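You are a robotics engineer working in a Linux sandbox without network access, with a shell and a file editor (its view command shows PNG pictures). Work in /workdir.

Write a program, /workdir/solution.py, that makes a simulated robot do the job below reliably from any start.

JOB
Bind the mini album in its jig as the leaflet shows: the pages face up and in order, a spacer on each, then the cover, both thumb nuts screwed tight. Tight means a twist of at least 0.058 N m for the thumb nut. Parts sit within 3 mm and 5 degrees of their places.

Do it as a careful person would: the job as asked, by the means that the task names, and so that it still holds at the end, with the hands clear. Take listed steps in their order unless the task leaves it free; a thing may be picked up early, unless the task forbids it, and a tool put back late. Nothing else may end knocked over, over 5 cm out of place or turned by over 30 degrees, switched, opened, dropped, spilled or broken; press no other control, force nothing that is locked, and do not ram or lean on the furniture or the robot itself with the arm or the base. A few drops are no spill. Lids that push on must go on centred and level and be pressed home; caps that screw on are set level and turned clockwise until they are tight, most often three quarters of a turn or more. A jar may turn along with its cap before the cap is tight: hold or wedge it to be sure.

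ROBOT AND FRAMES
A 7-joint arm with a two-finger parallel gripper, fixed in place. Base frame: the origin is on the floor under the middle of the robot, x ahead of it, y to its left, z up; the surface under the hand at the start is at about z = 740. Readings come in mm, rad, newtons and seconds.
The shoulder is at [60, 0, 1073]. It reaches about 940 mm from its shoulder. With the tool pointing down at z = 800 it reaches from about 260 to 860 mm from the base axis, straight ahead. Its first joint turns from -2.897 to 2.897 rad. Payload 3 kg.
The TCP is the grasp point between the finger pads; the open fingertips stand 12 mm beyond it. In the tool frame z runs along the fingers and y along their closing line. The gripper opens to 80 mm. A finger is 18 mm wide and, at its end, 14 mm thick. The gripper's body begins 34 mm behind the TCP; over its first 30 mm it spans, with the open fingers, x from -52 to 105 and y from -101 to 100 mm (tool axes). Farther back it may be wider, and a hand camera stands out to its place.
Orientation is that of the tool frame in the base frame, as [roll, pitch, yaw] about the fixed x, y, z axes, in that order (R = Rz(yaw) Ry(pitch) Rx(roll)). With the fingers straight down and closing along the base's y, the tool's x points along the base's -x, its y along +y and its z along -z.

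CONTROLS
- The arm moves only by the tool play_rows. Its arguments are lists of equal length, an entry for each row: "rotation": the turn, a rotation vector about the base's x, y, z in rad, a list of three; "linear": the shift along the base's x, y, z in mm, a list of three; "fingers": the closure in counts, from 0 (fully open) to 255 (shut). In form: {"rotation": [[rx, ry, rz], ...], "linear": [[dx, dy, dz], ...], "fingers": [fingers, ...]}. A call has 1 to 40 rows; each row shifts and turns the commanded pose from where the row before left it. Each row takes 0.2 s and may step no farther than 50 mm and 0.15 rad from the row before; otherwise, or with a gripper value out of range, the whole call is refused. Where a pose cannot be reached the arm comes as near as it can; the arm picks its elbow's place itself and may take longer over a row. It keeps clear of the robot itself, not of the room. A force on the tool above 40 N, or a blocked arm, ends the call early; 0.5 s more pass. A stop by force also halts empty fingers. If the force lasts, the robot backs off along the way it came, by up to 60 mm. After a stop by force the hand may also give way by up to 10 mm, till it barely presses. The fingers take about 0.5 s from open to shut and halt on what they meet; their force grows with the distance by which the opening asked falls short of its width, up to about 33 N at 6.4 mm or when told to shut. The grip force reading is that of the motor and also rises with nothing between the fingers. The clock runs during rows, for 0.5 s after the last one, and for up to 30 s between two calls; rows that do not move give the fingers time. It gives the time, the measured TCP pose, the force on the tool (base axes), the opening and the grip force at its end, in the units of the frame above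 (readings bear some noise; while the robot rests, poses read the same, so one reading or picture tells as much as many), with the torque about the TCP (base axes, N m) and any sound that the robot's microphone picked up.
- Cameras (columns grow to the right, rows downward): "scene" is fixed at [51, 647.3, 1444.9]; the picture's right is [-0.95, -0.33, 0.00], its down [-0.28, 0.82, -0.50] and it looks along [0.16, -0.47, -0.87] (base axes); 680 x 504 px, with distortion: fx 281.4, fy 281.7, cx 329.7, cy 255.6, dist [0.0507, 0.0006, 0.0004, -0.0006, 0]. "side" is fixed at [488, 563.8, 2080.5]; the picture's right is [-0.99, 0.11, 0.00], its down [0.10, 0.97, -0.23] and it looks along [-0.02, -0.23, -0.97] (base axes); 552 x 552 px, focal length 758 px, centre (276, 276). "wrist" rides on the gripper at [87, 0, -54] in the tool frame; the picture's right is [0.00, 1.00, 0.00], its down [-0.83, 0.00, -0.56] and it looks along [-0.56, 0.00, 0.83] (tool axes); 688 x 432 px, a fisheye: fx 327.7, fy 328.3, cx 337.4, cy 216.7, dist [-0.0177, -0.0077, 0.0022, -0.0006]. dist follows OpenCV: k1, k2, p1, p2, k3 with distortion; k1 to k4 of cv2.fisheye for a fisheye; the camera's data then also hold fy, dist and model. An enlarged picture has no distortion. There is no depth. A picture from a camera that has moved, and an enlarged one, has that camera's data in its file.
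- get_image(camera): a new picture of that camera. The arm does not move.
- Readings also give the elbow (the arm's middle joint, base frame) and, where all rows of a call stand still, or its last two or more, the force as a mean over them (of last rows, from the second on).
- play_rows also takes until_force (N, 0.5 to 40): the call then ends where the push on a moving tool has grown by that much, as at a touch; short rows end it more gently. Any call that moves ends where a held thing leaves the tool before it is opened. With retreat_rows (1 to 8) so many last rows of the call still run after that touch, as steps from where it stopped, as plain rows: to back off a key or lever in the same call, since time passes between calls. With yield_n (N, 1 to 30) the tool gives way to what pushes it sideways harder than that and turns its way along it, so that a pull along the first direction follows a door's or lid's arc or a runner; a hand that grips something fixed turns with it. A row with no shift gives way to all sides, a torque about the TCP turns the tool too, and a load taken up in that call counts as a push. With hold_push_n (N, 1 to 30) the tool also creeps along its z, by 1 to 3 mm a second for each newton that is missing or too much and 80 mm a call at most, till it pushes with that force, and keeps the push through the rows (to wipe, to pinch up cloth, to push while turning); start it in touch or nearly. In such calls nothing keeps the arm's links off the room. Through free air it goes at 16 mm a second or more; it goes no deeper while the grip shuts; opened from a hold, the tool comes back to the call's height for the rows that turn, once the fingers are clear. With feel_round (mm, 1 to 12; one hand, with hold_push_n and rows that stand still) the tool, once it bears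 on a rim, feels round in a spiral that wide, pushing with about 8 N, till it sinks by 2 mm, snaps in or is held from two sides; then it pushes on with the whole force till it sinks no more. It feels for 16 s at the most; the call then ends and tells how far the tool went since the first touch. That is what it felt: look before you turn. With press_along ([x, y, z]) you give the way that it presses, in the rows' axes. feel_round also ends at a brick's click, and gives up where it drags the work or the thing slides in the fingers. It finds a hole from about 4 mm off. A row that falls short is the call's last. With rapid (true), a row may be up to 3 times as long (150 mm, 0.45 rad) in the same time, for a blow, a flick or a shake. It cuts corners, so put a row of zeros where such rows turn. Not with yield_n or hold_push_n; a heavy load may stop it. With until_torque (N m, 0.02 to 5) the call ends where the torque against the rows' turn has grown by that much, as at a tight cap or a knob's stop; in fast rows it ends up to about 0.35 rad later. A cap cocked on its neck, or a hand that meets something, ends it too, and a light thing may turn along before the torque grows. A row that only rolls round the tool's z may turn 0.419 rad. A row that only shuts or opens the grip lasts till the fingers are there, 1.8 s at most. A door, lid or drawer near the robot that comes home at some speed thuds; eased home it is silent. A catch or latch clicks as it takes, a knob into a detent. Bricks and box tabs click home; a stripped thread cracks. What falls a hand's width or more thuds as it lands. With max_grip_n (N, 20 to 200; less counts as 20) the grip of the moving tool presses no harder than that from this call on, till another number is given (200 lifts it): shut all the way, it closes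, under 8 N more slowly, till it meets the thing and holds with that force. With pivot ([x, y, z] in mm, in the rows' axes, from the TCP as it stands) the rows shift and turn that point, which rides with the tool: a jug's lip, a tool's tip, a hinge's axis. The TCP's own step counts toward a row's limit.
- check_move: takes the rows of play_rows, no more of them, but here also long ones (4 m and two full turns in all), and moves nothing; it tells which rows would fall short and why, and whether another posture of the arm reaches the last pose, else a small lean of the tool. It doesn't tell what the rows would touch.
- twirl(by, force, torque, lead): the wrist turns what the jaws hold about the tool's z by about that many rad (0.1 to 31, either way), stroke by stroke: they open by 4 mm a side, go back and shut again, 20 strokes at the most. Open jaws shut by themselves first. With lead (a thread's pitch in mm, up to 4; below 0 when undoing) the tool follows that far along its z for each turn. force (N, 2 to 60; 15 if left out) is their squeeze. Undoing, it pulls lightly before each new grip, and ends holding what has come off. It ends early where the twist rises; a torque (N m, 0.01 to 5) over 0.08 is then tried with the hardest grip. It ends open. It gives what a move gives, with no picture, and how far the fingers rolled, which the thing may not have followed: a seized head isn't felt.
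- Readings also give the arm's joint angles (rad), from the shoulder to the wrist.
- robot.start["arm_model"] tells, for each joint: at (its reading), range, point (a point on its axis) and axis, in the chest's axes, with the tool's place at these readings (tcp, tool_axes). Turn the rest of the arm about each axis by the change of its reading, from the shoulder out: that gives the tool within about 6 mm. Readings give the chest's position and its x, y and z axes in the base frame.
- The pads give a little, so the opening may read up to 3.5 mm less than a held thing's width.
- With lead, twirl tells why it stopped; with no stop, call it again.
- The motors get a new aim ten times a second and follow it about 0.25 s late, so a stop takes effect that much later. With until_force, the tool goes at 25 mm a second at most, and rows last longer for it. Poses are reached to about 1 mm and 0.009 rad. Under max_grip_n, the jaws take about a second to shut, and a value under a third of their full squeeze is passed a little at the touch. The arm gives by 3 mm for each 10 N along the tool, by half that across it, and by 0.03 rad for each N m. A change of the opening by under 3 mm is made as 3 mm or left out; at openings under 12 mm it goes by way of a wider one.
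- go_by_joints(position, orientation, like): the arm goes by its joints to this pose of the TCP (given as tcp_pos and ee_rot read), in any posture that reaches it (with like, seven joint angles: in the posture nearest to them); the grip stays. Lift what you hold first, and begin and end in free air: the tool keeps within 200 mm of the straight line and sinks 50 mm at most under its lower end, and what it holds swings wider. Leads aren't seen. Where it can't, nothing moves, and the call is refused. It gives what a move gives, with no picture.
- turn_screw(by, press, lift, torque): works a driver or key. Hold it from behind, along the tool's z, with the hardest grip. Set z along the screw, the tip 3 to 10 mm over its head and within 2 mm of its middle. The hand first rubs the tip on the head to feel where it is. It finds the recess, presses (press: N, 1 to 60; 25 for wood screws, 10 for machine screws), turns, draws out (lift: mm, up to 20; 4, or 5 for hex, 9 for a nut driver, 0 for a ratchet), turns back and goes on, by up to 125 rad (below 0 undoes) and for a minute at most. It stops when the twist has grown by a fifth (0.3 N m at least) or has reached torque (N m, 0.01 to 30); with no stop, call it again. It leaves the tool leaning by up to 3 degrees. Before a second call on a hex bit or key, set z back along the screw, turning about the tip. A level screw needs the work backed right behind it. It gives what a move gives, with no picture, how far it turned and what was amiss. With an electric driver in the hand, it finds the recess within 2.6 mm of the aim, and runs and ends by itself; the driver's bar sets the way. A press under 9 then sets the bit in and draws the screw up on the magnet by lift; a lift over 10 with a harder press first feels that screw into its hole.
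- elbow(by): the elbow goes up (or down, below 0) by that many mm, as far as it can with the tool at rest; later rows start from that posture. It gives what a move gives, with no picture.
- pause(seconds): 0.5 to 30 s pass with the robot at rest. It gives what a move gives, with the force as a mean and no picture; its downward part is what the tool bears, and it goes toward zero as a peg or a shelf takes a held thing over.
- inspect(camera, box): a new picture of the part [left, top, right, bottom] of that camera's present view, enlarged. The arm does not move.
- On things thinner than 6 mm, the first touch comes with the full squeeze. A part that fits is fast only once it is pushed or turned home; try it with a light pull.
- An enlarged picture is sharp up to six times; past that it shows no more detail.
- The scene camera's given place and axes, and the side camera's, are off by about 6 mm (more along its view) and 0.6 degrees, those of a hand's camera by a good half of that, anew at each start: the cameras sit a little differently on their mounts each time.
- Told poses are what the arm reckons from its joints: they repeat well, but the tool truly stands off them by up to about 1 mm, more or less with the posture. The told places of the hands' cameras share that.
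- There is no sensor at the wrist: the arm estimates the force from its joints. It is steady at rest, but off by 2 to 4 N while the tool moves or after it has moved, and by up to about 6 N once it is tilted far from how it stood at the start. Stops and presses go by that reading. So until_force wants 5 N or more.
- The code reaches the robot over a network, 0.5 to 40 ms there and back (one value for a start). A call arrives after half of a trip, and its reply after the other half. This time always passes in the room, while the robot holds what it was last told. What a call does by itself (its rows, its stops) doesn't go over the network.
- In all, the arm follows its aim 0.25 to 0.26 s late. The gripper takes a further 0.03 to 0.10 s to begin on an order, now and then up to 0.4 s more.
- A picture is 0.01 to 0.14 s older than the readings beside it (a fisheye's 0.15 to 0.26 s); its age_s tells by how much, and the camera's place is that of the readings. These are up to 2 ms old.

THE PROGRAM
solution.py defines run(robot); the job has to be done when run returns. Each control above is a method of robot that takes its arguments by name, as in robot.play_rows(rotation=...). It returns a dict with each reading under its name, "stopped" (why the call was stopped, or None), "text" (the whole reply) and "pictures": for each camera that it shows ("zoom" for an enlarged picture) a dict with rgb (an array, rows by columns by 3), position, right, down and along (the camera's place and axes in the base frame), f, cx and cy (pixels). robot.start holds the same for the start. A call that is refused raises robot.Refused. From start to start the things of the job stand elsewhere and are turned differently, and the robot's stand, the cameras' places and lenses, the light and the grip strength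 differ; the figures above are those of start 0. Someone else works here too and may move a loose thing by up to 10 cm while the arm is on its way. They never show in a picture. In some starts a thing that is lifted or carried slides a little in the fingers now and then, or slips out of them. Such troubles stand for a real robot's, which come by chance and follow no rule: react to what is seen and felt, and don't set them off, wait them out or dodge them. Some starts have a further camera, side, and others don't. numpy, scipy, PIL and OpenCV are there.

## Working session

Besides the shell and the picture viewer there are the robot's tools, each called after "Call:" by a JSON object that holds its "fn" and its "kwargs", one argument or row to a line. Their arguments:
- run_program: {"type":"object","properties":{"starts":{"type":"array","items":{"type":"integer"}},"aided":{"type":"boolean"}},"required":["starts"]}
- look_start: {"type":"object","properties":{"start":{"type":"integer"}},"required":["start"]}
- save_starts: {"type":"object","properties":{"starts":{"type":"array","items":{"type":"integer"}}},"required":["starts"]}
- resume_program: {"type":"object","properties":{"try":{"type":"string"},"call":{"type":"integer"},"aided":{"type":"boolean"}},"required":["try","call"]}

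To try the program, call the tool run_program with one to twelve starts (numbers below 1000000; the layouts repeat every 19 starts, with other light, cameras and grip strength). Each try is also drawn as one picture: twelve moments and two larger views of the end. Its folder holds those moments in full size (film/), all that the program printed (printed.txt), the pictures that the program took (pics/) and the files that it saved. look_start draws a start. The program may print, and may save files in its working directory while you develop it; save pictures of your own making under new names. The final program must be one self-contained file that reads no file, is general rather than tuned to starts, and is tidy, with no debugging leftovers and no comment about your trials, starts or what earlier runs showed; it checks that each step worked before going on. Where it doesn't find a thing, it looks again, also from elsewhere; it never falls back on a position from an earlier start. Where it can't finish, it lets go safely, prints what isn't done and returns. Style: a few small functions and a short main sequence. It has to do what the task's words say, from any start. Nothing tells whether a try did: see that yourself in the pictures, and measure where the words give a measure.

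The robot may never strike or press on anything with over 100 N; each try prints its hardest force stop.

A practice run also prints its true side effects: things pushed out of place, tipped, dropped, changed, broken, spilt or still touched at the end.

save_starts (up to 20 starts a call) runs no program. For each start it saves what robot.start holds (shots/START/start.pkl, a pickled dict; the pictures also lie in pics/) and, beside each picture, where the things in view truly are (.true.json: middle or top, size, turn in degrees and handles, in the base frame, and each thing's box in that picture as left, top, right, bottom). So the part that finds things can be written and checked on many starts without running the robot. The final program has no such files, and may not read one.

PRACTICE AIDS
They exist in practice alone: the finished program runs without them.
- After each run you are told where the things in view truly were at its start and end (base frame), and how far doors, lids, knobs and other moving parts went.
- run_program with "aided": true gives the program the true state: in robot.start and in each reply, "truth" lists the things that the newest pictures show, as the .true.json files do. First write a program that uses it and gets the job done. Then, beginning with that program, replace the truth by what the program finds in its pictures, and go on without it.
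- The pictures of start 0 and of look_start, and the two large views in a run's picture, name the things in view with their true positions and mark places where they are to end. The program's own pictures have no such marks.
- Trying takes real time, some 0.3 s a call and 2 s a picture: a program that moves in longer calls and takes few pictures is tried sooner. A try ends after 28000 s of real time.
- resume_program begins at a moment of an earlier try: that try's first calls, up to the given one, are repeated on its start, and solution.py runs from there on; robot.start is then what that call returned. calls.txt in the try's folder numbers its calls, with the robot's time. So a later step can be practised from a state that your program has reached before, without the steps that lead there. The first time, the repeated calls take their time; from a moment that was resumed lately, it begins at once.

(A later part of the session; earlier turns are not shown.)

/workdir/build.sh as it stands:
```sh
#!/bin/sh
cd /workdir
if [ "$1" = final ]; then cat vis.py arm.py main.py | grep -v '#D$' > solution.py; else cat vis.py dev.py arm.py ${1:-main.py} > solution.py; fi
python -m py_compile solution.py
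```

```bash
cd /workdir && cat vis.py; (cat main.py stage.py; echo "SEED = 0") > main_stage.py; ./build.sh main_stage.py
```

```text
"""Binds the mini album: five pages with a spacer on each, the cover, and two thumb nuts screwed tight.

Parts are found by their colour and outline in the wrist camera, which is first calibrated on the album back.
Poses are 4 x 4 matrices in the base frame, in mm.
"""
from collections import namedtuple
from contextlib import contextmanager, suppress
from dataclasses import dataclass
from functools import partial
from itertools import combinations
from operator import itemgetter

import cv2
import numpy as np
from scipy.ndimage import gaussian_filter1d, label
from scipy.optimize import least_squares
from scipy.spatial.transform import Rotation

UP = np.array([0.0, 0.0, 1.0])
TABLE = 740
REST_TOP, BACK_TOP = TABLE + 12, TABLE + 19
# The posts and the jig's pins, measured from the middle of the album back's top face.
POST_X, POST_Y, POST_TOP, THREAD_FOOT, PIN_TOP, PITCH = 45, 21, 41, 32, 7, 0.8


# ---- Geometry ----

def pose(position=(0, 0, 0), turn=(0, 0, 0)):
    """A 4 x 4 pose from a position and a rotation vector."""
    matrix = np.eye(4)
    matrix[:3, :3] = Rotation.from_rotvec(turn).as_matrix()
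    matrix[:3, 3] = position
    return matrix


def level(position, yaw):
    return pose(position, yaw * UP)


def nudged(frame, change):
    return frame @ pose(change[:3], change[3:])


def lifted(frame, by):
    return pose(by * UP) @ frame


def carry(frame, points):
    return np.asarray(points, float) @ frame[:3, :3].T + frame[:3, 3]


def yaw_of(frame):
    return np.arctan2(frame[1, 0], frame[0, 0])


def tilt_of(frame):
    return np.arccos(min(1.0, abs(frame[2, 2])))


inverse = np.linalg.inv
HALF_TURN = pose(turn=np.pi * UP)
QUARTER_TURN = pose(turn=np.pi / 2 * UP)


def grid(xs, ys, z=0.0):
    return np.dstack(np.broadcast_arrays(*np.meshgrid(xs, ys), z))


def block(xs, ys, zs, step):
    """Points that fill a box, given by its spans along x, y and z."""
    ticks = [np.linspace(low, high, int(np.ceil((high - low) / step)) + 1) for low, high in (xs, ys, zs)]
    return np.stack(np.meshgrid(*ticks), -1).reshape(-1, 3)


# ---- The shapes and colours of the parts ----

def box_edge(left, right, low, high, step=2.0, corner=4.0):
    """Points along a rectangle's straight sides: rows of x, y and the outward normal."""
    xs, ys = np.arange(left + corner, right - corner, step), np.arange(low + corner, high - corner, step / 2)
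    xs, ys = xs + (left + right - xs[0] - xs[-1]) / 2, ys + (low + high - ys[0] - ys[-1]) / 2
    return [np.array([(x, low, 0, -1) for x in xs]), np.array([(x, high, 0, 1) for x in xs]),
            np.array([(left, y, -1, 0) for y in ys]), np.array([(right, y, 1, 0) for y in ys])]


def ring_edge(x, y, radius, count=24):
    angles = np.arange(count) * 2 * np.pi / count
    normals = np.c_[np.cos(angles), np.sin(angles)]
    return [np.c_[(x, y) + radius * normals, normals]]


def inward(edges):
    return [edge * (1, 1, -1, -1) for edge in edges]


def flat_outline(edges, wall, eye):
    """Rows of x, y, z and the outward normal. Where a wall faces the eye, its colour ends at its foot."""
    return [np.insert(edge, 2, -wall * (((eye[:2] - edge[:, :2]) * edge[:, 2:]).sum(1) > 0), 1) for edge in edges]


def posts_outline(eye):
    """The flanks and tapered ends of the posts' threads, in the album back's frame."""
    steps, outline = np.linspace(-3, 3, 49), []
    for x in (-POST_X, POST_X):
        angles = np.arctan2(POST_Y - eye[1], x - eye[0]) + np.clip(steps, -1, 1) * np.pi / 2
        normals = np.c_[np.cos(angles), np.sin(angles)]
        points = np.c_[(x, POST_Y) + 2.5 * normals, POST_TOP - 1.2 - 3 * np.maximum(abs(steps) - 1, 0)]
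        hidden = (((eye - points) * np.insert(normals, 2, 1 / 1.7, 1)).sum(1) < 0) & (abs(steps) < 1)
        outline.append(np.c_[points + hidden[:, None] * np.insert(-normals, 2, 1.7, 1), normals])
    return outline


def nut_outline(wall, eye):
    """The foot of the nut's wall on the near side and its chamfered top on the far side."""
    (ring,) = flat_outline(ring_edge(0, 0, 9, 48), wall, eye)
    slope = np.insert(ring[:, 3:], 2, 1, 1)
    hidden = ((eye - ring[:, :3]) * slope).sum(1) < 0
    ring[hidden, :3] += slope[hidden] * (-1.5, -1.5, 1.5)
    return [ring]


Part = namedtuple("Part", "name colour length width thickness outline cards")


def board(name, colour, thickness, cards=(), width=58, wall=0):
    """A flat part. Its frame lies in the middle of its top face, with y toward the holes."""
    edges = box_edge(-70, 70, -width / 2, width / 2)
    for card in cards:
        edges += inward(box_edge(*card))
    if cards:
        edges += inward(ring_edge(-POST_X, POST_Y, 3.4) + ring_edge(POST_X, POST_Y, 3.4))
    return Part(name, colour, 140, width, thickness, partial(flat_outline, edges, wall), cards)


CARDS = [(-63, -23, -23.2, 8), (23, 63.2, -23.2, 8)]
BRASS = (0.19, -0.70)
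HEART = board("heart page", (0.71, 0.07), 2, CARDS)
STAR = board("star page", (0.14, -0.76), 2, CARDS)
LEAF = board("leaf page", (-0.36, -0.25), 2, CARDS)
BUTTERFLY = board("butterfly page", (-0.40, 0.39), 2, CARDS)
FLOWER = board("flower page", (0.30, 0.19), 2, CARDS)
COVER = board("album cover", (0.27, 0.45), 3, [(-40, 40.5, -22.4, 5)])
BACK = board("album back", (0.28, 0.46), 3)
SPACER = board("spacer strip", (0.12, -0.21), 4, width=16, wall=4)
NUT = Part("thumb nut", BRASS, 18, 18, 10.5, partial(nut_outline, 10.5), ())
POSTS = Part("posts", BRASS, 0, 0, 0, posts_outline, ())
COMPASS = ring_edge(0, 0, 1)[0][:, 2:]
NUT_RIMS = np.vstack([np.insert(radius * COMPASS, 2, z, 1) for radius, z in ((9, -6), (9, 4.5), (7.5, 6))])


# ---- Seeing ----

class View:
    """A picture with its camera model. `mount` corrects the camera's told place."""

    def __init__(self, camera, mount=np.eye(4), white=None):
        self.camera, self.mount = camera, mount
        self.told = pose(camera["position"])
        self.told[:3, :3] = np.column_stack([camera["right"], camera["down"], camera["along"]])
        self.rgb = cv2.GaussianBlur(camera["rgb"].astype(np.float32), (0, 0), 0.7) + 8
        pixels = self.rgb[::4, ::4].reshape(-1, 3)
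        pale = pixels[(pixels.min(1) > 0.65 * pixels.max(1)) & (pixels.max(1) < 258)]
        self.white = np.median(pale[pale.sum(1) >= np.percentile(pale.sum(1), 60)], 0) if white is None else white

    @property
    def frame(self):
        return self.told @ self.mount

    def project(self, points):
        camera = self.camera
        x, y, z = np.moveaxis(carry(inverse(self.frame), points), -1, 0)
        k = camera.get("dist", np.zeros(5))
        if camera.get("model") == "fisheye":
            radius = np.hypot(x, y) + 1e-9
            angle = np.minimum(np.arctan2(radius, z), 1.5)
            scale = angle * np.polyval([*k[3::-1], 1], angle ** 2) / radius
            u, v = x * scale, y * scale
        else:
            u, v = np.clip(np.array([x, y]) / np.maximum(z, 1), -2, 2)
            r2 = u * u + v * v
            scale = np.polyval([k[4], k[1], k[0], 1], r2) + 2 * k[2] * v + 2 * k[3] * u
            u, v = u * scale + k[3] * r2, v * scale + k[2] * r2
        return np.stack([camera["cx"] + camera["f"] * u, camera["cy"] + camera.get("fy", camera["f"]) * v], -1) - 0.5

    def sample(self, pixels):
        """White-balanced colours at a 2-D array of pixel positions; white outside the picture."""
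        colours = cv2.remap(self.rgb, np.float32(pixels), None, cv2.INTER_LINEAR, borderValue=self.white.tolist())
        return (colours / self.white).astype(np.float32)

    def plan(self, centre, reach, step):
        """The level plane through `centre` as seen from above: its points and their colours."""
        ticks = np.arange(-reach, reach + step, step)
        points = centre + grid(ticks, ticks)
        return points, self.sample(self.project(points))


def chroma(colours):
    """log R/G + i log B/G, which is near zero on the bare table."""
    logs = np.log(colours)
    return logs[..., 0] - logs[..., 1] + 1j * (logs[..., 2] - logs[..., 1])


def likeness(colours, colour):
    """How much each colour has this hue and saturation, from 0 to 1."""
    ratio = chroma(colours) / complex(*colour)
    strength = np.clip((abs(ratio) - 0.35) / 0.35, 0, 1) * np.clip((2.0 - abs(ratio)) / 0.5, 0, 1)
    return (strength * np.exp(-(np.angle(ratio) / 0.3) ** 4)).astype(np.float32)


def match_edges(part, view, frame, reach):
    """Looks across each edge of the part, `reach` mm to both sides, for where its colour ends."""
    edges = part.outline(carry(inverse(frame), view.frame[:3, 3]))
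    points, normals = np.vstack(edges)[:, :3], np.insert(np.vstack(edges)[:, 3:], 2, 0, 1)
    pixels = view.project(carry(frame, points))
    along = view.project(carry(frame, points + 0.1 * np.cross(UP, normals))) - pixels
    outward = view.project(carry(frame, points + 0.1 * normals)) - pixels
    across = along[:, ::-1] * (1, -1) / (np.linalg.norm(along, axis=1, keepdims=True) + 1e-9)
    per_mm = 10 * (across * outward).sum(1)
    across *= np.sign(per_mm)[:, None]
    span = np.maximum(reach * abs(per_mm), 2.0)
    offsets = np.arange(-np.ceil(span.max()) - 3, np.ceil(span.max()) + 3.1, 0.5)
    colours = view.sample(pixels[:, None] + offsets[:, None] * across[:, None])
    for strip in np.split(colours, np.cumsum([len(edge) for edge in edges[:-1]])):
        strip[:] = gaussian_filter1d(strip, 0.7, axis=0)
    like = likeness(colours, part.colour)
    ending = np.clip(np.roll(like, 4, 1) - np.roll(like, -4, 1), 0, 1) * (abs(offsets) <= span[:, None])
    glint = 0.9 * (part.colour == BRASS) * colours.mean(2, keepdims=True)
    score = ending * np.linalg.norm(np.gradient(colours - glint, axis=1), axis=2)
    best = np.clip(score.argmax(1), 1, len(offsets) - 2)
    rows = np.arange(len(best))
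    before, peak, after = (score[rows, best + k] for k in (-1, 0, 1))
    shift = offsets[best] + 0.25 * (after - before) / np.maximum(2 * peak - before - after, 1e-9)
    pixels += shift[:, None] * across
    inside = ((pixels > 4) & (pixels < np.array(view.rgb.shape[1::-1]) - 5)).all(1)
    found = inside & (ending[rows, best] > 0.35) & (before > 0) & (after > 0)
    weights = np.concatenate([np.full(len(edge), 1 / len(edge) / len(edges)) for edge in edges])
    return points[found], pixels[found], across[found], weights[found]


def misfit(view, frame, matches, limit=1e3):
    """How many pixels each matched edge lies off the model; errors beyond `limit` count little more."""
    points, pixels, across, _ = matches
    return limit * np.arctan(((view.project(carry(frame, points)) - pixels) * across).sum(1) / limit)


# How far a fit may stray from its guess: along x, y and z in mm, and about them in rad.
LYING = np.array([3, 3, 3, 0.002, 0.002, 0.1])
LOOSE = np.array([3, 3, 3, 0.05, 0.05, 0.1])
FALLEN = np.array([10, 10, 15, 0.3, 0.3, 0.2])
SHIFTED = np.array([1, 1, 1, 1e-5, 1e-5, 0.02])
STANDING = np.array([3, 3, 0.3, 1e-5, 1e-5, 0.02])
# On the stack a spacer's wall is in shade and a nut's wall mirrors the cover, so their top faces are matched.
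STACKED = np.array([1, 1, 3, 0.05, 0.01, 0.005])
TOPS = {SPACER.name: (SPACER._replace(outline=lambda eye: SPACER.outline(eye)[1:]), STACKED * (1, 1, 1, 0.01, 1, 1)),
        NUT.name: (NUT._replace(outline=partial(nut_outline, 0)), STACKED * (1, 0.02, 1, 0.01, 0.1, 1))}
NARROW, WIDE = (2, 1.2, 0.8, 0.5), (8, 4, 2.5, 1.5, 0.8, 0.5)


def fit(part, view, guess, slack=LYING, reaches=(4, 2.5, 1.5, 0.8, 0.5)):
    """The part's pose that best explains the view, and the share of its edges that are seen there."""
    change = np.zeros(6)
    for reach in reaches:
        matches = match_edges(part, view, nudged(guess, change), reach)
        change = least_squares(lambda c: np.r_[misfit(view, nudged(guess, c), matches, 1.5 * reach), c / slack],
                               change, x_scale=[1, 1, 1, 0.01, 0.01, 0.01], max_nfev=15).x
    frame = nudged(guess, change)
    return frame, matches[3] @ (abs(misfit(view, frame, matches)) < 1.2)


def fit_aslant(part, view, guess, level_fit):
    """A part that has fallen may lean on something; that is believed where it explains the view clearly better."""
    tilts = [(0, 0, 0), (0, 0.2, 0), (0, -0.2, 0)] + [(0.4, 0, 0), (-0.4, 0, 0)] * (part is not SPACER)
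    slack = FALLEN * (1, 1, 1, 0.1 if part is SPACER else 1, 1, 1)
    best = max((fit(part, view, guess @ pose(turn=tilt), slack, WIDE) for tilt in tilts), key=lambda result: result[1])
    return best if best[1] > level_fit[1] + 0.08 else level_fit


def match_album(view, guess):
    """The edges of the album back and of its posts."""
    back = fit(BACK, view, guess, reaches=(10, 6, 4, 2, 1))[0]
    posts = fit(POSTS, view, back, reaches=(3, 2, 1))[0]
    matches = match_edges(BACK, view, back, 0.5), match_edges(POSTS, view, posts, 0.5)
    return [np.concatenate(pair) for pair in zip(*matches)]


def calibrate(views, album):
    """The wrist camera's mounting error and the album back's pose, from several views of the back."""
    matches = [match_album(view, album) for view in views]

    def errors(x):
        for view in views:
            view.mount = pose(x[:3], x[3:6])
        misfits = [misfit(view, nudged(album, x[6:]), edges, 3) for view, edges in zip(views, matches)]
        return np.concatenate([*misfits, x[8:11] / (0.05, 0.0004, 0.0004)])

    best = least_squares(errors, np.zeros(12), x_scale=[1, 1, 1, 0.01, 0.01, 0.01] * 2).x
    return pose(best[:3], best[3:6]), nudged(album, best[6:])


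def beyond(part, x, y):
    """How far these points of the part's frame lie outside its outline."""
    return np.hypot(x, y) - 9 if part is NUT else np.maximum(abs(x) - part.length / 2, abs(y) - part.width / 2)


def stencil(part, yaw, step):
    """A filter that gives 1 where the part's colour fills the part's shape and nothing around it."""
    ticks = np.arange(-1, 1.001, 1 / np.ceil((np.hypot(part.length, part.width) / 2 + 8) / step))
    ticks = ticks * (len(ticks) // 2) * step
    spot = (ticks[None] + 1j * ticks[:, None]) * np.exp(-1j * yaw)
    x, y = spot.real, spot.imag
    outside = beyond(part, x, y)
    for left, right, low, high in part.cards:
        outside[(x > left) & (x < right) & (y > low) & (y < high)] = 3
    own, other = outside < 0, (outside > 1) & (outside < 7)
    return (own / own.sum() - other / other.sum()).astype(np.float32)


def search(part, view, centre, reach, step=2.0, count=1):
    """The best places for the part, lying level at the height of `centre`: (score, pose), best first."""
    points, colours = view.plan(centre, reach, step)
    like = likeness(colours, part.colour)
    yaws = [0.0] if part is NUT else np.radians(np.arange(0, 360 if part.cards else 180, 4))
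    stencils = (stencil(part, yaw, step) for yaw in yaws)
    scores = np.array([cv2.filter2D(like, -1, shape, borderType=cv2.BORDER_CONSTANT) for shape in stencils])
    best, found = scores.max(0), []
    for _ in range(count):
        row, column = np.unravel_index(best.argmax(), best.shape)
        place = level(points[row, column], yaws[scores[:, row, column].argmax()])
        found.append((best[row, column], place))
        x, y, _ = np.moveaxis(carry(inverse(place), points), -1, 0)
        best[(abs(x) < part.length * 0.7) & (abs(y) < part.width * 0.7)] = -1
    return found


def hole_places(part, frame):
    return carry(frame, [(x, 0 if part is SPACER else POST_Y, 0) for x in (-POST_X, POST_X)])


def apart(one, other):
    """How far two poses of a spacer lie apart at its holes."""
    return np.linalg.norm(hole_places(SPACER, one) - hole_places(SPACER, other), axis=1).max()


def spine_likeness(view, part, frame):
    """How much of the line between the holes has the part's colour."""
    line = np.linspace(*hole_places(part, frame), 60)[None, 8:-8]
    return likeness(view.sample(view.project(line)), part.colour).mean()


def has_holes(view, frame):
    """Tells a spacer from a rail of the same wood."""
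    spots = view.sample(view.project(carry(frame, grid((-9, 0, 9), [0], -1) + [[(-POST_X, 0, 0)], [(POST_X, 0, 0)]])))
    return np.linalg.norm(np.log(spots[:, ::2] / spots[:, 1:2]), axis=2).min() > 0.3


def by_holes(view, centre, reach):
    """Level spacers, found by their pairs of dark holes. Unlike the outline, these show on a pile, too."""
    points, colours = view.plan(centre, reach, 1)
    shade, eye = colours.mean(2), view.frame[:3, 3]
    ring = cv2.circle(np.zeros((13, 13), np.uint8), (6, 6), 6, 1)
    labels, count = label(cv2.erode(shade * (likeness(colours, SPACER.colour) > 0.5), ring) > 1.15 * shade)
    face = grid((-66, -56, -34, -22, -11, 0, 11, 22, 34, 56, 66), (-5, 0, 5))
    for one, other in combinations([points[labels == k + 1].mean(0) for k in range(count)], 2):
        x, y, _ = other - one
        frame = level(eye + ((one + other) / 2 - eye) * 2 * POST_X / np.hypot(x, y), np.arctan2(y, x))
        wood = likeness(view.sample(view.project(carry(frame, face))), SPACER.colour)
        if abs(frame[2, 3] - centre[2]) < 15 and wood.min() > 0.5:
            yield frame


def aligned(frame, model):
    """A spacer's pose, turned end for end if that brings its y nearer to the model's."""
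    return frame if frame[:3, 1] @ model[:3, 1] > 0 else frame @ HALF_TURN


def fit_close(part, view, guess):
    """The part's pose in a view from close by, or None. A spacer's holes overrule an outline that they do not fit,
    and a nut that has tipped over is known by its colour alone."""
    frame, share = fit(part, view, guess, STANDING if part is NUT else LOOSE, WIDE)
    if part is NUT and share < 0.3:
        score, spot = search(NUT, view, frame[:3, 3], 30, 1)[0]
        spot = level(spot[:3, 3], yaw_of(frame))
        frame, share = fit(NUT, view, spot, STANDING, WIDE)
        if share < 0.3 and score > 0.6:
            note("close thumb nut 0.0", show(spot))  #D
            return spot
    note("close", part.name, round(share, 2), show(frame))  #D
    if part is SPACER:
        pairs = [aligned(pair, guess) for pair in by_holes(view, guess[:3, 3], 70)]
        pair = min(pairs, key=partial(apart, guess), default=None)
        if pair is not None: note("  holes", round(apart(pair, guess), 1), round(apart(pair, frame), 1), show(pair))  #D
        if pair is not None and apart(pair, guess) < 8:
            if share < 0.55 or tilt_of(frame) < 0.08 and apart(pair, frame) > 3:
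                note("  BY HOLES")  #D
                return pair
    return frame if share >= (0.3 if part is NUT else 0.55) else None


def brass_patch(view, place):
    """The pixels of the largest patch of brass near this place."""
    points, colours = view.plan(place, 25, 0.25)
    labels, _ = label(cv2.medianBlur(likeness(colours, BRASS), 5) > 0.5)
    return view.project(points[labels == np.bincount(labels[labels > 0], minlength=2)[1:].argmax() + 1])


def extents(pixels):
    return (pixels @ COMPASS.T).max(0)


def hole_evidence(view, middle):
    """Above 0 where the face of the nut that the view shows has, or lacks, a dark hole as this pose foretells."""
    sight = carry(inverse(middle), view.frame[:3, 3])
    facing = sight[2] / np.linalg.norm(sight)
    rings = [np.insert(radius * COMPASS, 2, np.copysign(6, facing), 1) for radius in (1.2, 5.5)]
    hole, face = np.median(view.sample(view.project(carry(middle, rings))).mean(2), 1)
    return facing * np.clip(hole / face - 0.7, -0.3, 0.3)


def lie_of_nut(views, spot):
    """How a nut near this spot lies: the pose under it, with x toward its closed face if it is on its side,
    and its quarter turns from upright. The pose is None if no nut is there."""
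    patches = [brass_patch(view, lifted(spot, 7)[:3, 3]) for view in views]
    if min(map(len, patches)) < 1500:
        return None, 0
    seen, rated = np.ravel([extents(patch) + 1 for patch in patches]), []

    def errors(x, tipped):
        rims = carry(spot @ level(x[:3], x[3]) @ tipped, NUT_RIMS)
        return np.r_[np.ravel([extents(view.project(rims)) for view in views]) - seen, 3 * x[2]]

    for quarters, yaw in [(0, 0), (2, 0), *((1, k * np.pi / 4) for k in range(8))]:
        tipped = pose((0, 0, 9 if quarters == 1 else 6), (0, quarters * np.pi / 2, 0))
        best = least_squares(errors, (0, 0, 0, yaw), loss="soft_l1", args=(tipped,))
        foot = spot @ level(best.x[:3], best.x[3] * (quarters == 1))
        evidence = sum(hole_evidence(view, foot @ tipped) for view in views)
        note("   lie", quarters, np.round(best.x, 2), round(np.mean(abs(best.fun)), 2), round(evidence, 2))  #D
        rated.append((np.mean(abs(best.fun)) - 3 * evidence, foot, quarters))
    return min(rated, key=itemgetter(0))[1:]


def clutter(view, part, frame):
    """Points on the table round the part; where it is not bare, at the height of a page on its rest."""
    points, colours = view.plan(lifted(frame, -part.thickness / 2)[:3, 3], 130, 3)
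    x, y, _ = np.moveaxis(carry(inverse(frame), points), -1, 0)
    points[..., 2] = np.where((abs(chroma(colours)) > 0.15) & (beyond(part, x, y) > 7), BACK_TOP, TABLE)
    return points.reshape(-1, 3)


def leaflet_points(views, album):
    """Points on and behind the leaning leaflet, from its parallax between two views side by side."""
    ground = grid(np.arange(-800, 800, 2), np.arange(60, 760, 2))
    greys = [np.uint8(np.clip(160 * view.sample(view.project(carry(album, ground))).mean(2), 0, 255)) for view in views]
    matcher = cv2.StereoBM_create(64, 11)
    matcher.setTextureThreshold(900)
    matcher.setUniquenessRatio(25)
    matcher.setSpeckleWindowSize(150)
    matcher.setSpeckleRange(8)
    shift = matcher.compute(*greys) / 8
    eye, other = (carry(inverse(album), view.frame[:3, 3]) for view in views)
    cloud = (ground + (eye - ground) * (shift / (shift + np.linalg.norm(eye - other)))[..., None])[shift > 5][::10]
    if len(cloud) < 300:
        return np.zeros((0, 3))

    def sheet(x):
        return pose((0, x[0], 0), x[1] * UP) @ pose(turn=(x[2], 0, 0))

    best = least_squares(lambda x: carry(inverse(sheet(x)), cloud)[:, 2], (np.median(cloud[:, 1]), 0, np.pi / 2),
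                         loss="cauchy", f_scale=5, x_scale=(100, 1, 1)).x
    along, _, off = carry(inverse(sheet(best)), cloud).T
    left, right = np.percentile(along[abs(off) < 6], (1, 99))
    note("leaflet", best.round(2), round(left), round(right))  #D
    layers = [grid(np.linspace(left - 5, right + 5, 50), np.arange(-20, 300, 8), z) for z in range(3, -120, -28)]
    return carry(album @ sheet(best), layers).reshape(-1, 3)
```

Call:
{"fn": "run_program", "kwargs": {
  "starts": [211,214,210,218,219,221,222],
  "aided": true
}}

```text
start 211: the program ran to its end; ended at 967 s after 443 calls; force stops 0; side effects: none; picture: runs/052_start211/film.png
truly, at the start (base frame, mm): heart page middle [262.0, 381.0, 755.0], turned -42.0 degrees; spacer strip middle [362.0, 169.0, 754.0], turned -41.0 degrees; star page middle [532.0, 13.0, 755.0], turned -54.0 degrees; spacer strip middle [384.0, 194.0, 754.0], turned -41.0 degrees; leaf page middle [199.0, 316.0, 755.0], turned -45.0 degrees; spacer strip middle [407.0, 220.0, 754.0], turned -41.0 degrees; butterfly page middle [672.0, 125.0, 755.0], turned -48.0 degrees; spacer strip middle [429.0, 245.0, 754.0], turned -41.0 degrees; flower page middle [324.0, 445.0, 755.0], turned -46.0 degrees; spacer strip middle [451.0, 271.0, 754.0], turned -41.0 degrees; album cover middle [602.0, 69.0, 753.0], turned -50.0 degrees; thumb nut middle [648.0, 286.0, 746.0], turned 63.0 degrees; thumb nut middle [497.0, 160.0, 746.0], turned 32.0 degrees; page rest middle [262.0, 381.0, 746.0], turned -44.0 degrees; album back middle [524.0, 293.0, 778.0], turned -45.0 degrees; spacer rest middle [407.0, 220.0, 746.0], turned -41.0 degrees
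truly, at the end (base frame, mm): heart page middle [524.0, 294.0, 762.0], turned -45.0 degrees; spacer strip middle [539.0, 308.0, 781.0], turned -45.0 degrees; star page middle [524.0, 294.0, 768.0], turned -45.0 degrees; spacer strip middle [539.0, 308.0, 775.0], turned -45.0 degrees; leaf page middle [525.0, 293.0, 774.0], turned -45.0 degrees; spacer strip middle [539.0, 308.0, 769.0], turned -45.0 degrees; butterfly page middle [525.0, 293.0, 780.0], turned -45.0 degrees; spacer strip middle [539.0, 308.0, 763.0], turned -45.0 degrees; flower page middle [524.0, 293.0, 786.0], turned -45.0 degrees; spacer strip middle [539.0, 308.0, 787.0], turned -45.0 degrees; album cover middle [524.0, 293.0, 790.0], turned -45.0 degrees; thumb nut middle [422.0, 264.0, 746.0], turned 145.0 degrees; thumb nut middle [507.0, 340.0, 797.0], turned -88.0 degrees; album back middle [525.0, 293.0, 778.0], turned -45.0 degrees; page rest middle [602.0, 69.0, 746.0], turned -51.0 degrees; spacer rest middle [421.0, 202.0, 746.0], turned -46.0 degrees
The thumb nut slipped out of the fingers; looking for it.
Stopped: no thumb nut could be found and taken. Not done: thumb nut, last tightening of both nuts

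start 214: the program ran to its end; ended at 1192 s after 478 calls; force stops 0; side effects: none; picture: runs/052_start214/film.png
truly, at the start (base frame, mm): heart page middle [218.0, 456.0, 755.0], turned -44.0 degrees; spacer strip middle [319.0, 201.0, 754.0], turned -32.0 degrees; star page middle [496.0, 78.0, 755.0], turned -43.0 degrees; spacer strip middle [337.0, 230.0, 754.0], turned -32.0 degrees; leaf page middle [154.0, 393.0, 755.0], turned -47.0 degrees; spacer strip middle [355.0, 259.0, 754.0], turned -32.0 degrees; butterfly page middle [612.0, 216.0, 755.0], turned -37.0 degrees; spacer strip middle [373.0, 287.0, 754.0], turned -32.0 degrees; flower page middle [283.0, 519.0, 755.0], turned -48.0 degrees; spacer strip middle [392.0, 316.0, 754.0], turned -32.0 degrees; album cover middle [554.0, 147.0, 753.0], turned -39.0 degrees; thumb nut middle [455.0, 451.0, 746.0], turned -90.0 degrees; thumb nut middle [540.0, 373.0, 746.0], turned -166.0 degrees; page rest middle [554.0, 147.0, 746.0], turned -40.0 degrees; spacer rest middle [355.0, 259.0, 746.0], turned -32.0 degrees; album back middle [453.0, 364.0, 778.0], turned -45.0 degrees
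truly, at the end (base frame, mm): heart page middle [454.0, 364.0, 762.0], turned -45.0 degrees; spacer strip middle [468.0, 379.0, 781.0], turned -45.0 degrees; star page middle [453.0, 364.0, 768.0], turned -44.0 degrees; spacer strip middle [468.0, 379.0, 775.0], turned -45.0 degrees; leaf page middle [453.0, 364.0, 774.0], turned -44.0 degrees; spacer strip middle [468.0, 379.0, 769.0], turned -45.0 degrees; butterfly page middle [453.0, 364.0, 780.0], turned -44.0 degrees; spacer strip middle [468.0, 379.0, 763.0], turned -45.0 degrees; flower page middle [453.0, 364.0, 785.0], turned -44.0 degrees; spacer strip middle [468.0, 379.0, 786.0], turned -45.0 degrees; album cover middle [453.0, 364.0, 790.0], turned -44.0 degrees; thumb nut middle [500.0, 348.0, 797.0], turned -66.0 degrees; thumb nut middle [436.0, 411.0, 797.0], turned -101.0 degrees; album back middle [453.0, 364.0, 778.0], turned -45.0 degrees; spacer rest middle [355.0, 259.0, 746.0], turned -32.0 degrees; page rest middle [555.0, 146.0, 746.0], turned -40.0 degrees
The thumb nut slipped out of the fingers; looking for it.
The thumb nut slipped out of the fingers; looking for it.

start 210: the program ran to its end; ended at 1290 s after 505 calls; force stops 0; side effects: none; picture: runs/052_start210/film.png
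truly, at the start (base frame, mm): heart page middle [358.0, 368.0, 755.0], turned -47.0 degrees; spacer strip middle [434.0, 168.0, 754.0], turned -43.0 degrees; star page middle [607.0, 46.0, 755.0], turned -50.0 degrees; spacer strip middle [457.0, 193.0, 754.0], turned -43.0 degrees; leaf page middle [290.0, 309.0, 755.0], turned -50.0 degrees; spacer strip middle [480.0, 218.0, 754.0], turned -43.0 degrees; butterfly page middle [739.0, 168.0, 755.0], turned -44.0 degrees; spacer strip middle [504.0, 243.0, 754.0], turned -43.0 degrees; flower page middle [425.0, 428.0, 755.0], turned -51.0 degrees; spacer strip middle [527.0, 268.0, 754.0], turned -43.0 degrees; album cover middle [673.0, 107.0, 753.0], turned -46.0 degrees; thumb nut middle [482.0, 518.0, 746.0], turned -86.0 degrees; thumb nut middle [589.0, 406.0, 746.0], turned -87.0 degrees; spacer rest middle [480.0, 218.0, 746.0], turned -43.0 degrees; page rest middle [673.0, 107.0, 746.0], turned -47.0 degrees; album back middle [595.0, 293.0, 778.0], turned -45.0 degrees
truly, at the end (base frame, mm): heart page middle [595.0, 293.0, 762.0], turned -45.0 degrees; spacer strip middle [610.0, 307.0, 781.0], turned -45.0 degrees; star page middle [595.0, 293.0, 768.0], turned -45.0 degrees; spacer strip middle [610.0, 308.0, 775.0], turned -45.0 degrees; leaf page middle [595.0, 293.0, 774.0], turned -45.0 degrees; spacer strip middle [610.0, 307.0, 769.0], turned -45.0 degrees; butterfly page middle [595.0, 293.0, 780.0], turned -45.0 degrees; spacer strip middle [610.0, 307.0, 763.0], turned -45.0 degrees; flower page middle [595.0, 293.0, 785.0], turned -45.0 degrees; spacer strip middle [610.0, 307.0, 786.0], turned -45.0 degrees; album cover middle [595.0, 293.0, 790.0], turned -45.0 degrees; thumb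 nut middle [641.0, 276.0, 797.0], turned -37.0 degrees; thumb nut middle [578.0, 340.0, 797.0], turned 111.0 degrees; album back middle [595.0, 293.0, 778.0], turned -45.0 degrees; spacer rest middle [480.0, 218.0, 746.0], turned -43.0 degrees; page rest middle [674.0, 106.0, 746.0], turned -48.0 degrees
The thumb nut slipped out of the fingers; looking for it.
The thumb nut slipped out of the fingers; looking for it.

start 218: the program ran to its end; ended at 1388 s after 553 calls; force stops 0; side effects: none; picture: runs/052_start218/film.png
truly, at the start (base frame, mm): heart page middle [355.0, -269.0, 755.0], turned -121.0 degrees; spacer strip middle [127.0, -330.0, 754.0], turned -146.0 degrees; star page middle [-30.0, -481.0, 755.0], turned -141.0 degrees; spacer strip middle [146.0, -358.0, 754.0], turned -146.0 degrees; leaf page middle [279.0, -220.0, 755.0], turned -124.0 degrees; spacer strip middle [166.0, -386.0, 754.0], turned -146.0 degrees; butterfly page middle [92.0, -614.0, 755.0], turned -135.0 degrees; spacer strip middle [185.0, -414.0, 754.0], turned -146.0 degrees; flower page middle [430.0, -317.0, 755.0], turned -125.0 degrees; spacer strip middle [204.0, -443.0, 754.0], turned -146.0 degrees; album cover middle [31.0, -548.0, 753.0], turned -137.0 degrees; thumb nut middle [277.0, -560.0, 746.0], turned -158.0 degrees; thumb nut middle [229.0, -668.0, 746.0], turned 22.0 degrees; page rest middle [355.0, -269.0, 746.0], turned -123.0 degrees; album back middle [258.0, -489.0, 778.0], turned -135.0 degrees; spacer rest middle [166.0, -386.0, 746.0], turned -146.0 degrees
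truly, at the end (base frame, mm): heart page middle [258.0, -489.0, 762.0], turned -135.0 degrees; spacer strip middle [273.0, -503.0, 781.0], turned -135.0 degrees; star page middle [258.0, -489.0, 768.0], turned -135.0 degrees; spacer strip middle [273.0, -503.0, 775.0], turned -135.0 degrees; leaf page middle [258.0, -489.0, 774.0], turned -135.0 degrees; spacer strip middle [273.0, -503.0, 769.0], turned -135.0 degrees; butterfly page middle [258.0, -488.0, 780.0], turned -135.0 degrees; spacer strip middle [273.0, -503.0, 763.0], turned -135.0 degrees; flower page middle [258.0, -488.0, 785.0], turned -135.0 degrees; spacer strip middle [273.0, -503.0, 786.0], turned -135.0 degrees; album cover middle [258.0, -488.0, 790.0], turned -135.0 degrees; thumb nut middle [304.0, -471.0, 797.0], turned -123.0 degrees; thumb nut middle [241.0, -535.0, 797.0], turned -69.0 degrees; album back middle [258.0, -489.0, 778.0], turned -135.0 degrees; spacer rest middle [167.0, -387.0, 746.0], turned -145.0 degrees; page rest middle [31.0, -548.0, 746.0], turned -138.0 degrees
The star page slipped out of the fingers; looking for it.
The thumb nut slipped out of the fingers; looking for it.
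The thumb nut slipped out of the fingers; looking for it.

start 219: the program ran to its end; ended at 1012 s after 475 calls; force stops 0; side effects: none; picture: runs/052_start219/film.png
truly, at the start (base frame, mm): heart page middle [444.0, 59.0, 755.0], turned -93.0 degrees; spacer strip middle [298.0, -128.0, 754.0], turned -93.0 degrees; star page middle [369.0, -379.0, 755.0], turned -90.0 degrees; spacer strip middle [332.0, -130.0, 754.0], turned -93.0 degrees; leaf page middle [354.0, 67.0, 755.0], turned -96.0 degrees; spacer strip middle [366.0, -132.0, 754.0], turned -93.0 degrees; butterfly page middle [548.0, -371.0, 755.0], turned -84.0 degrees; spacer strip middle [400.0, -134.0, 754.0], turned -93.0 degrees; flower page middle [533.0, 51.0, 755.0], turned -97.0 degrees; spacer strip middle [434.0, -136.0, 754.0], turned -93.0 degrees; album cover middle [458.0, -375.0, 753.0], turned -86.0 degrees; thumb nut middle [680.0, 111.0, 746.0], turned -61.0 degrees; thumb nut middle [620.0, -68.0, 746.0], turned 85.0 degrees; page rest middle [458.0, -375.0, 746.0], turned -87.0 degrees; spacer rest middle [366.0, -132.0, 746.0], turned -93.0 degrees; album back middle [528.0, -163.0, 778.0], turned -90.0 degrees
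truly, at the end (base frame, mm): 
The thumb nut slipped out of the fingers; looking for it.
The thumb nut slipped out of the fingers; looking for it.
Stopped: no thumb nut could be found and taken. Not done: thumb nut, last tightening of both nuts

start 221: the program ran to its end; ended at 1457 s after 554 calls; force stops 0; side effects: none; picture: runs/052_start221/film.png
truly, at the start (base frame, mm): heart page middle [244.0, 491.0, 755.0], turned -43.0 degrees; spacer strip middle [359.0, 151.0, 754.0], turned -22.0 degrees; star page middle [495.0, 59.0, 755.0], turned -47.0 degrees; spacer strip middle [371.0, 183.0, 754.0], turned -22.0 degrees; leaf page middle [180.0, 427.0, 755.0], turned -46.0 degrees; spacer strip middle [384.0, 214.0, 754.0], turned -22.0 degrees; butterfly page middle [620.0, 188.0, 755.0], turned -41.0 degrees; spacer strip middle [396.0, 246.0, 754.0], turned -22.0 degrees; flower page middle [307.0, 555.0, 755.0], turned -47.0 degrees; spacer strip middle [409.0, 278.0, 754.0], turned -22.0 degrees; album cover middle [558.0, 124.0, 753.0], turned -43.0 degrees; thumb nut middle [486.0, 470.0, 746.0], turned -115.0 degrees; thumb nut middle [711.0, 389.0, 746.0], turned -80.0 degrees; page rest middle [558.0, 124.0, 746.0], turned -44.0 degrees; spacer rest middle [384.0, 214.0, 746.0], turned -22.0 degrees; album back middle [453.0, 364.0, 778.0], turned -45.0 degrees
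truly, at the end (base frame, mm): heart page middle [454.0, 364.0, 762.0], turned -46.0 degrees; spacer strip middle [469.0, 378.0, 786.0], turned -46.0 degrees; star page middle [454.0, 364.0, 768.0], turned -46.0 degrees; spacer strip middle [469.0, 378.0, 781.0], turned -45.0 degrees; leaf page middle [454.0, 364.0, 774.0], turned -46.0 degrees; spacer strip middle [469.0, 378.0, 775.0], turned -46.0 degrees; butterfly page middle [454.0, 364.0, 780.0], turned -45.0 degrees; spacer strip middle [469.0, 378.0, 769.0], turned -46.0 degrees; flower page middle [454.0, 364.0, 785.0], turned -46.0 degrees; spacer strip middle [469.0, 378.0, 763.0], turned -46.0 degrees; album cover middle [454.0, 364.0, 790.0], turned -45.0 degrees; thumb nut middle [437.0, 411.0, 797.0], turned -126.0 degrees; thumb nut middle [500.0, 347.0, 797.0], turned -52.0 degrees; album back middle [453.0, 364.0, 778.0], turned -45.0 degrees; spacer rest middle [384.0, 214.0, 746.0], turned -22.0 degrees; leaflet middle [562.0, 591.0, 873.0], turned -48.0 degrees
The thumb nut slipped out of the fingers; looking for it.
The thumb nut slipped out of the fingers; looking for it.

start 222: the program ran to its end; ended at 1302 s after 508 calls; force stops 0; side effects: none; picture: runs/052_start222/film.png
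truly, at the start (base frame, mm): heart page middle [271.0, 460.0, 755.0], turned -51.0 degrees; spacer strip middle [302.0, 237.0, 754.0], turned -46.0 degrees; star page middle [462.0, 80.0, 755.0], turned -50.0 degrees; spacer strip middle [326.0, 261.0, 754.0], turned -46.0 degrees; leaf page middle [199.0, 406.0, 755.0], turned -54.0 degrees; spacer strip middle [351.0, 284.0, 754.0], turned -46.0 degrees; butterfly page middle [594.0, 202.0, 755.0], turned -44.0 degrees; spacer strip middle [375.0, 308.0, 754.0], turned -46.0 degrees; flower page middle [344.0, 514.0, 755.0], turned -55.0 degrees; spacer strip middle [400.0, 332.0, 754.0], turned -46.0 degrees; album cover middle [528.0, 141.0, 753.0], turned -46.0 degrees; thumb nut middle [547.0, 438.0, 746.0], turned 33.0 degrees; thumb nut middle [509.0, 421.0, 746.0], turned -65.0 degrees; spacer rest middle [350.0, 284.0, 746.0], turned -46.0 degrees; album back middle [453.0, 364.0, 778.0], turned -45.0 degrees; page rest middle [528.0, 141.0, 746.0], turned -47.0 degrees
truly, at the end (base frame, mm): heart page middle [453.0, 364.0, 762.0], turned -46.0 degrees; spacer strip middle [468.0, 379.0, 781.0], turned -45.0 degrees; star page middle [453.0, 364.0, 768.0], turned -45.0 degrees; spacer strip middle [468.0, 379.0, 775.0], turned -45.0 degrees; leaf page middle [453.0, 364.0, 774.0], turned -45.0 degrees; spacer strip middle [468.0, 379.0, 769.0], turned -45.0 degrees; butterfly page middle [453.0, 364.0, 780.0], turned -45.0 degrees; spacer strip middle [468.0, 379.0, 763.0], turned -46.0 degrees; flower page middle [453.0, 364.0, 785.0], turned -45.0 degrees; spacer strip middle [468.0, 379.0, 786.0], turned -45.0 degrees; album cover middle [453.0, 364.0, 790.0], turned -45.0 degrees; thumb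 nut middle [500.0, 347.0, 797.0], turned 52.0 degrees; thumb nut middle [437.0, 411.0, 797.0], turned -22.0 degrees; album back middle [453.0, 364.0, 778.0], turned -45.0 degrees; spacer rest middle [350.0, 284.0, 746.0], turned -46.0 degrees; page rest middle [534.0, 131.0, 746.0], turned -48.0 degrees
The thumb nut slipped out of the fingers; looking for it.
The thumb nut slipped out of the fingers; looking for it.
```

```bash
cd /workdir && for s in 211 219; do echo == $s; awk '/STAGED/{f=1} f' runs/052_start$s/printed.txt | grep -v '   lie' | cut -c1-170 | tail -70; done
```

```text
== 211
== 219
```

View /workdir/runs/052_start219/film.png

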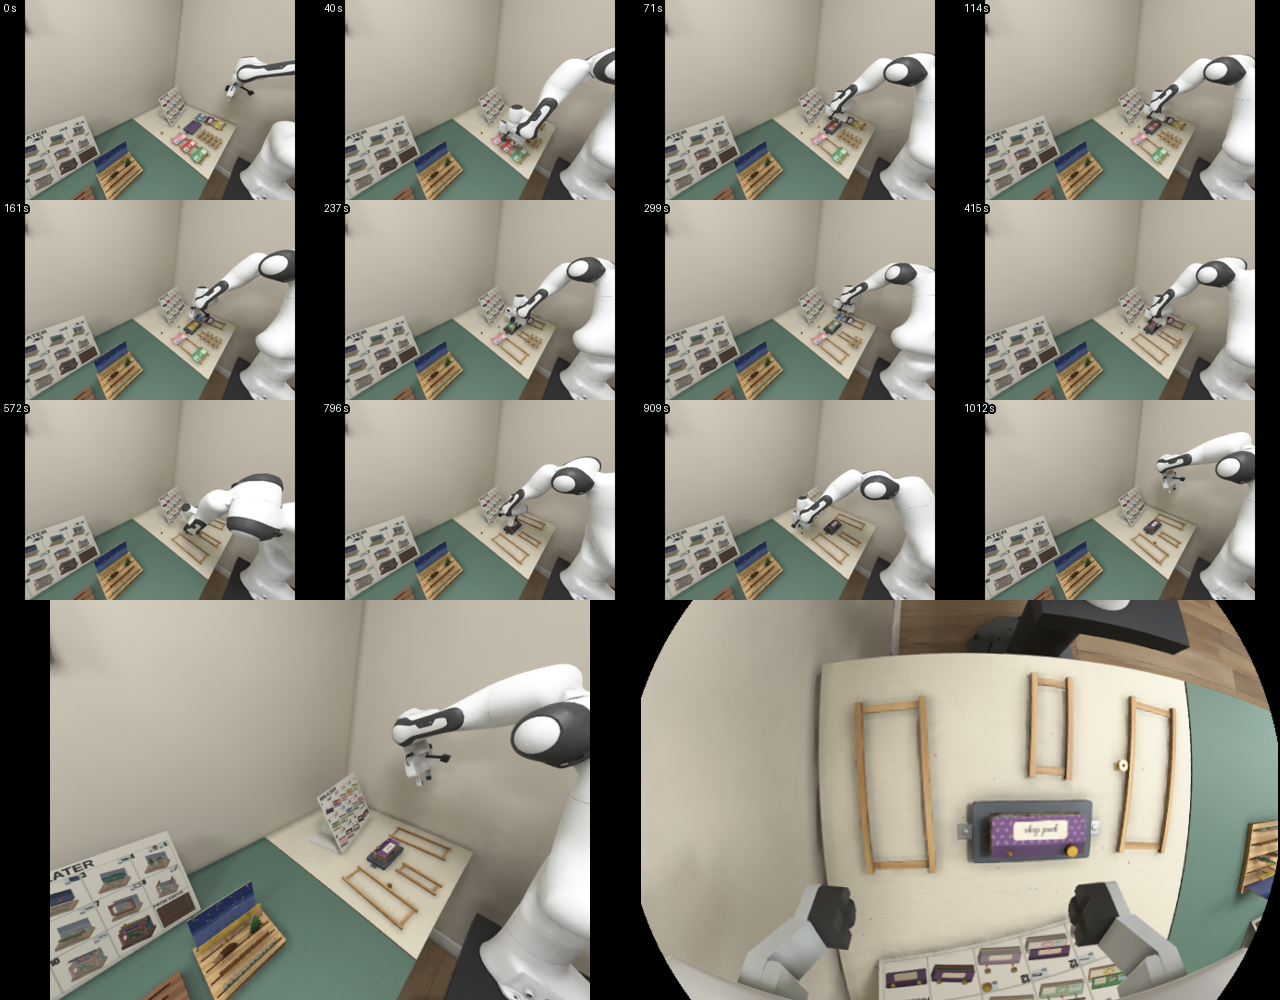

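```bash
cd /workdir && cat dev.py; ls runs/052_start219; for s in 211 219; do echo == $s; f=$(ls runs/052_start$s/*.txt | grep -v -e printed -e calls | head -1); awk '/STAGED/{f=1} f' $f | grep -v '   lie' | cut -c1-170 | tail -60; done
```

```text
import pickle
LOG, TAG = [], [""]
np.set_printoptions(suppress=True, precision=2, linewidth=200, legacy="1.25")
def show(F): return f"{F[:3,3].round(2)} ypr {np.degrees(Rotation.from_matrix(F[:3,:3]).as_euler('ZYX')).round(2)}"
NOTES, JOINTS = [], []
def note(*a): NOTES.append(f"[{len(LOG)-1}] " + " ".join(str(x) for x in a))
def dump():
    np.savetxt("joints.txt", np.array(JOINTS), fmt="%7.2f")
    open("notes.txt", "w").write("\n".join(NOTES) + "\n")
    for l in LOG:
        l["cam"] = dict(l["cam"]); l["cam"]["rgb"] = cv2.imencode(".png", l["cam"]["rgb"])[1]
    pickle.dump(LOG, open("log.pkl", "wb"))
def recheck(arm, bench):
    for x in (-POST_X, POST_X):
        standing, _ = look_on_posts(arm, bench, NUT, x)
        grip = standing @ holds(NUT, standing)[0][1]
        arm.travel(lifted(grip, 20), bench.album); arm.open(opening_for(NUT)); arm.move(grip, step=3); arm.shut(200)
        ok = arm.twirl(2, 0.1)
        note("RECHECK", x, ok, arm.reading.get("fingers rolled"))
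        arm.open(opening_for(NUT))
    arm.move(lifted(arm.aim, 60), step=12)
calls.txt
film
film.png
joints.txt
log.pkl
notes.txt
pics
printed.txt
solution.py
== 211
== 219
```

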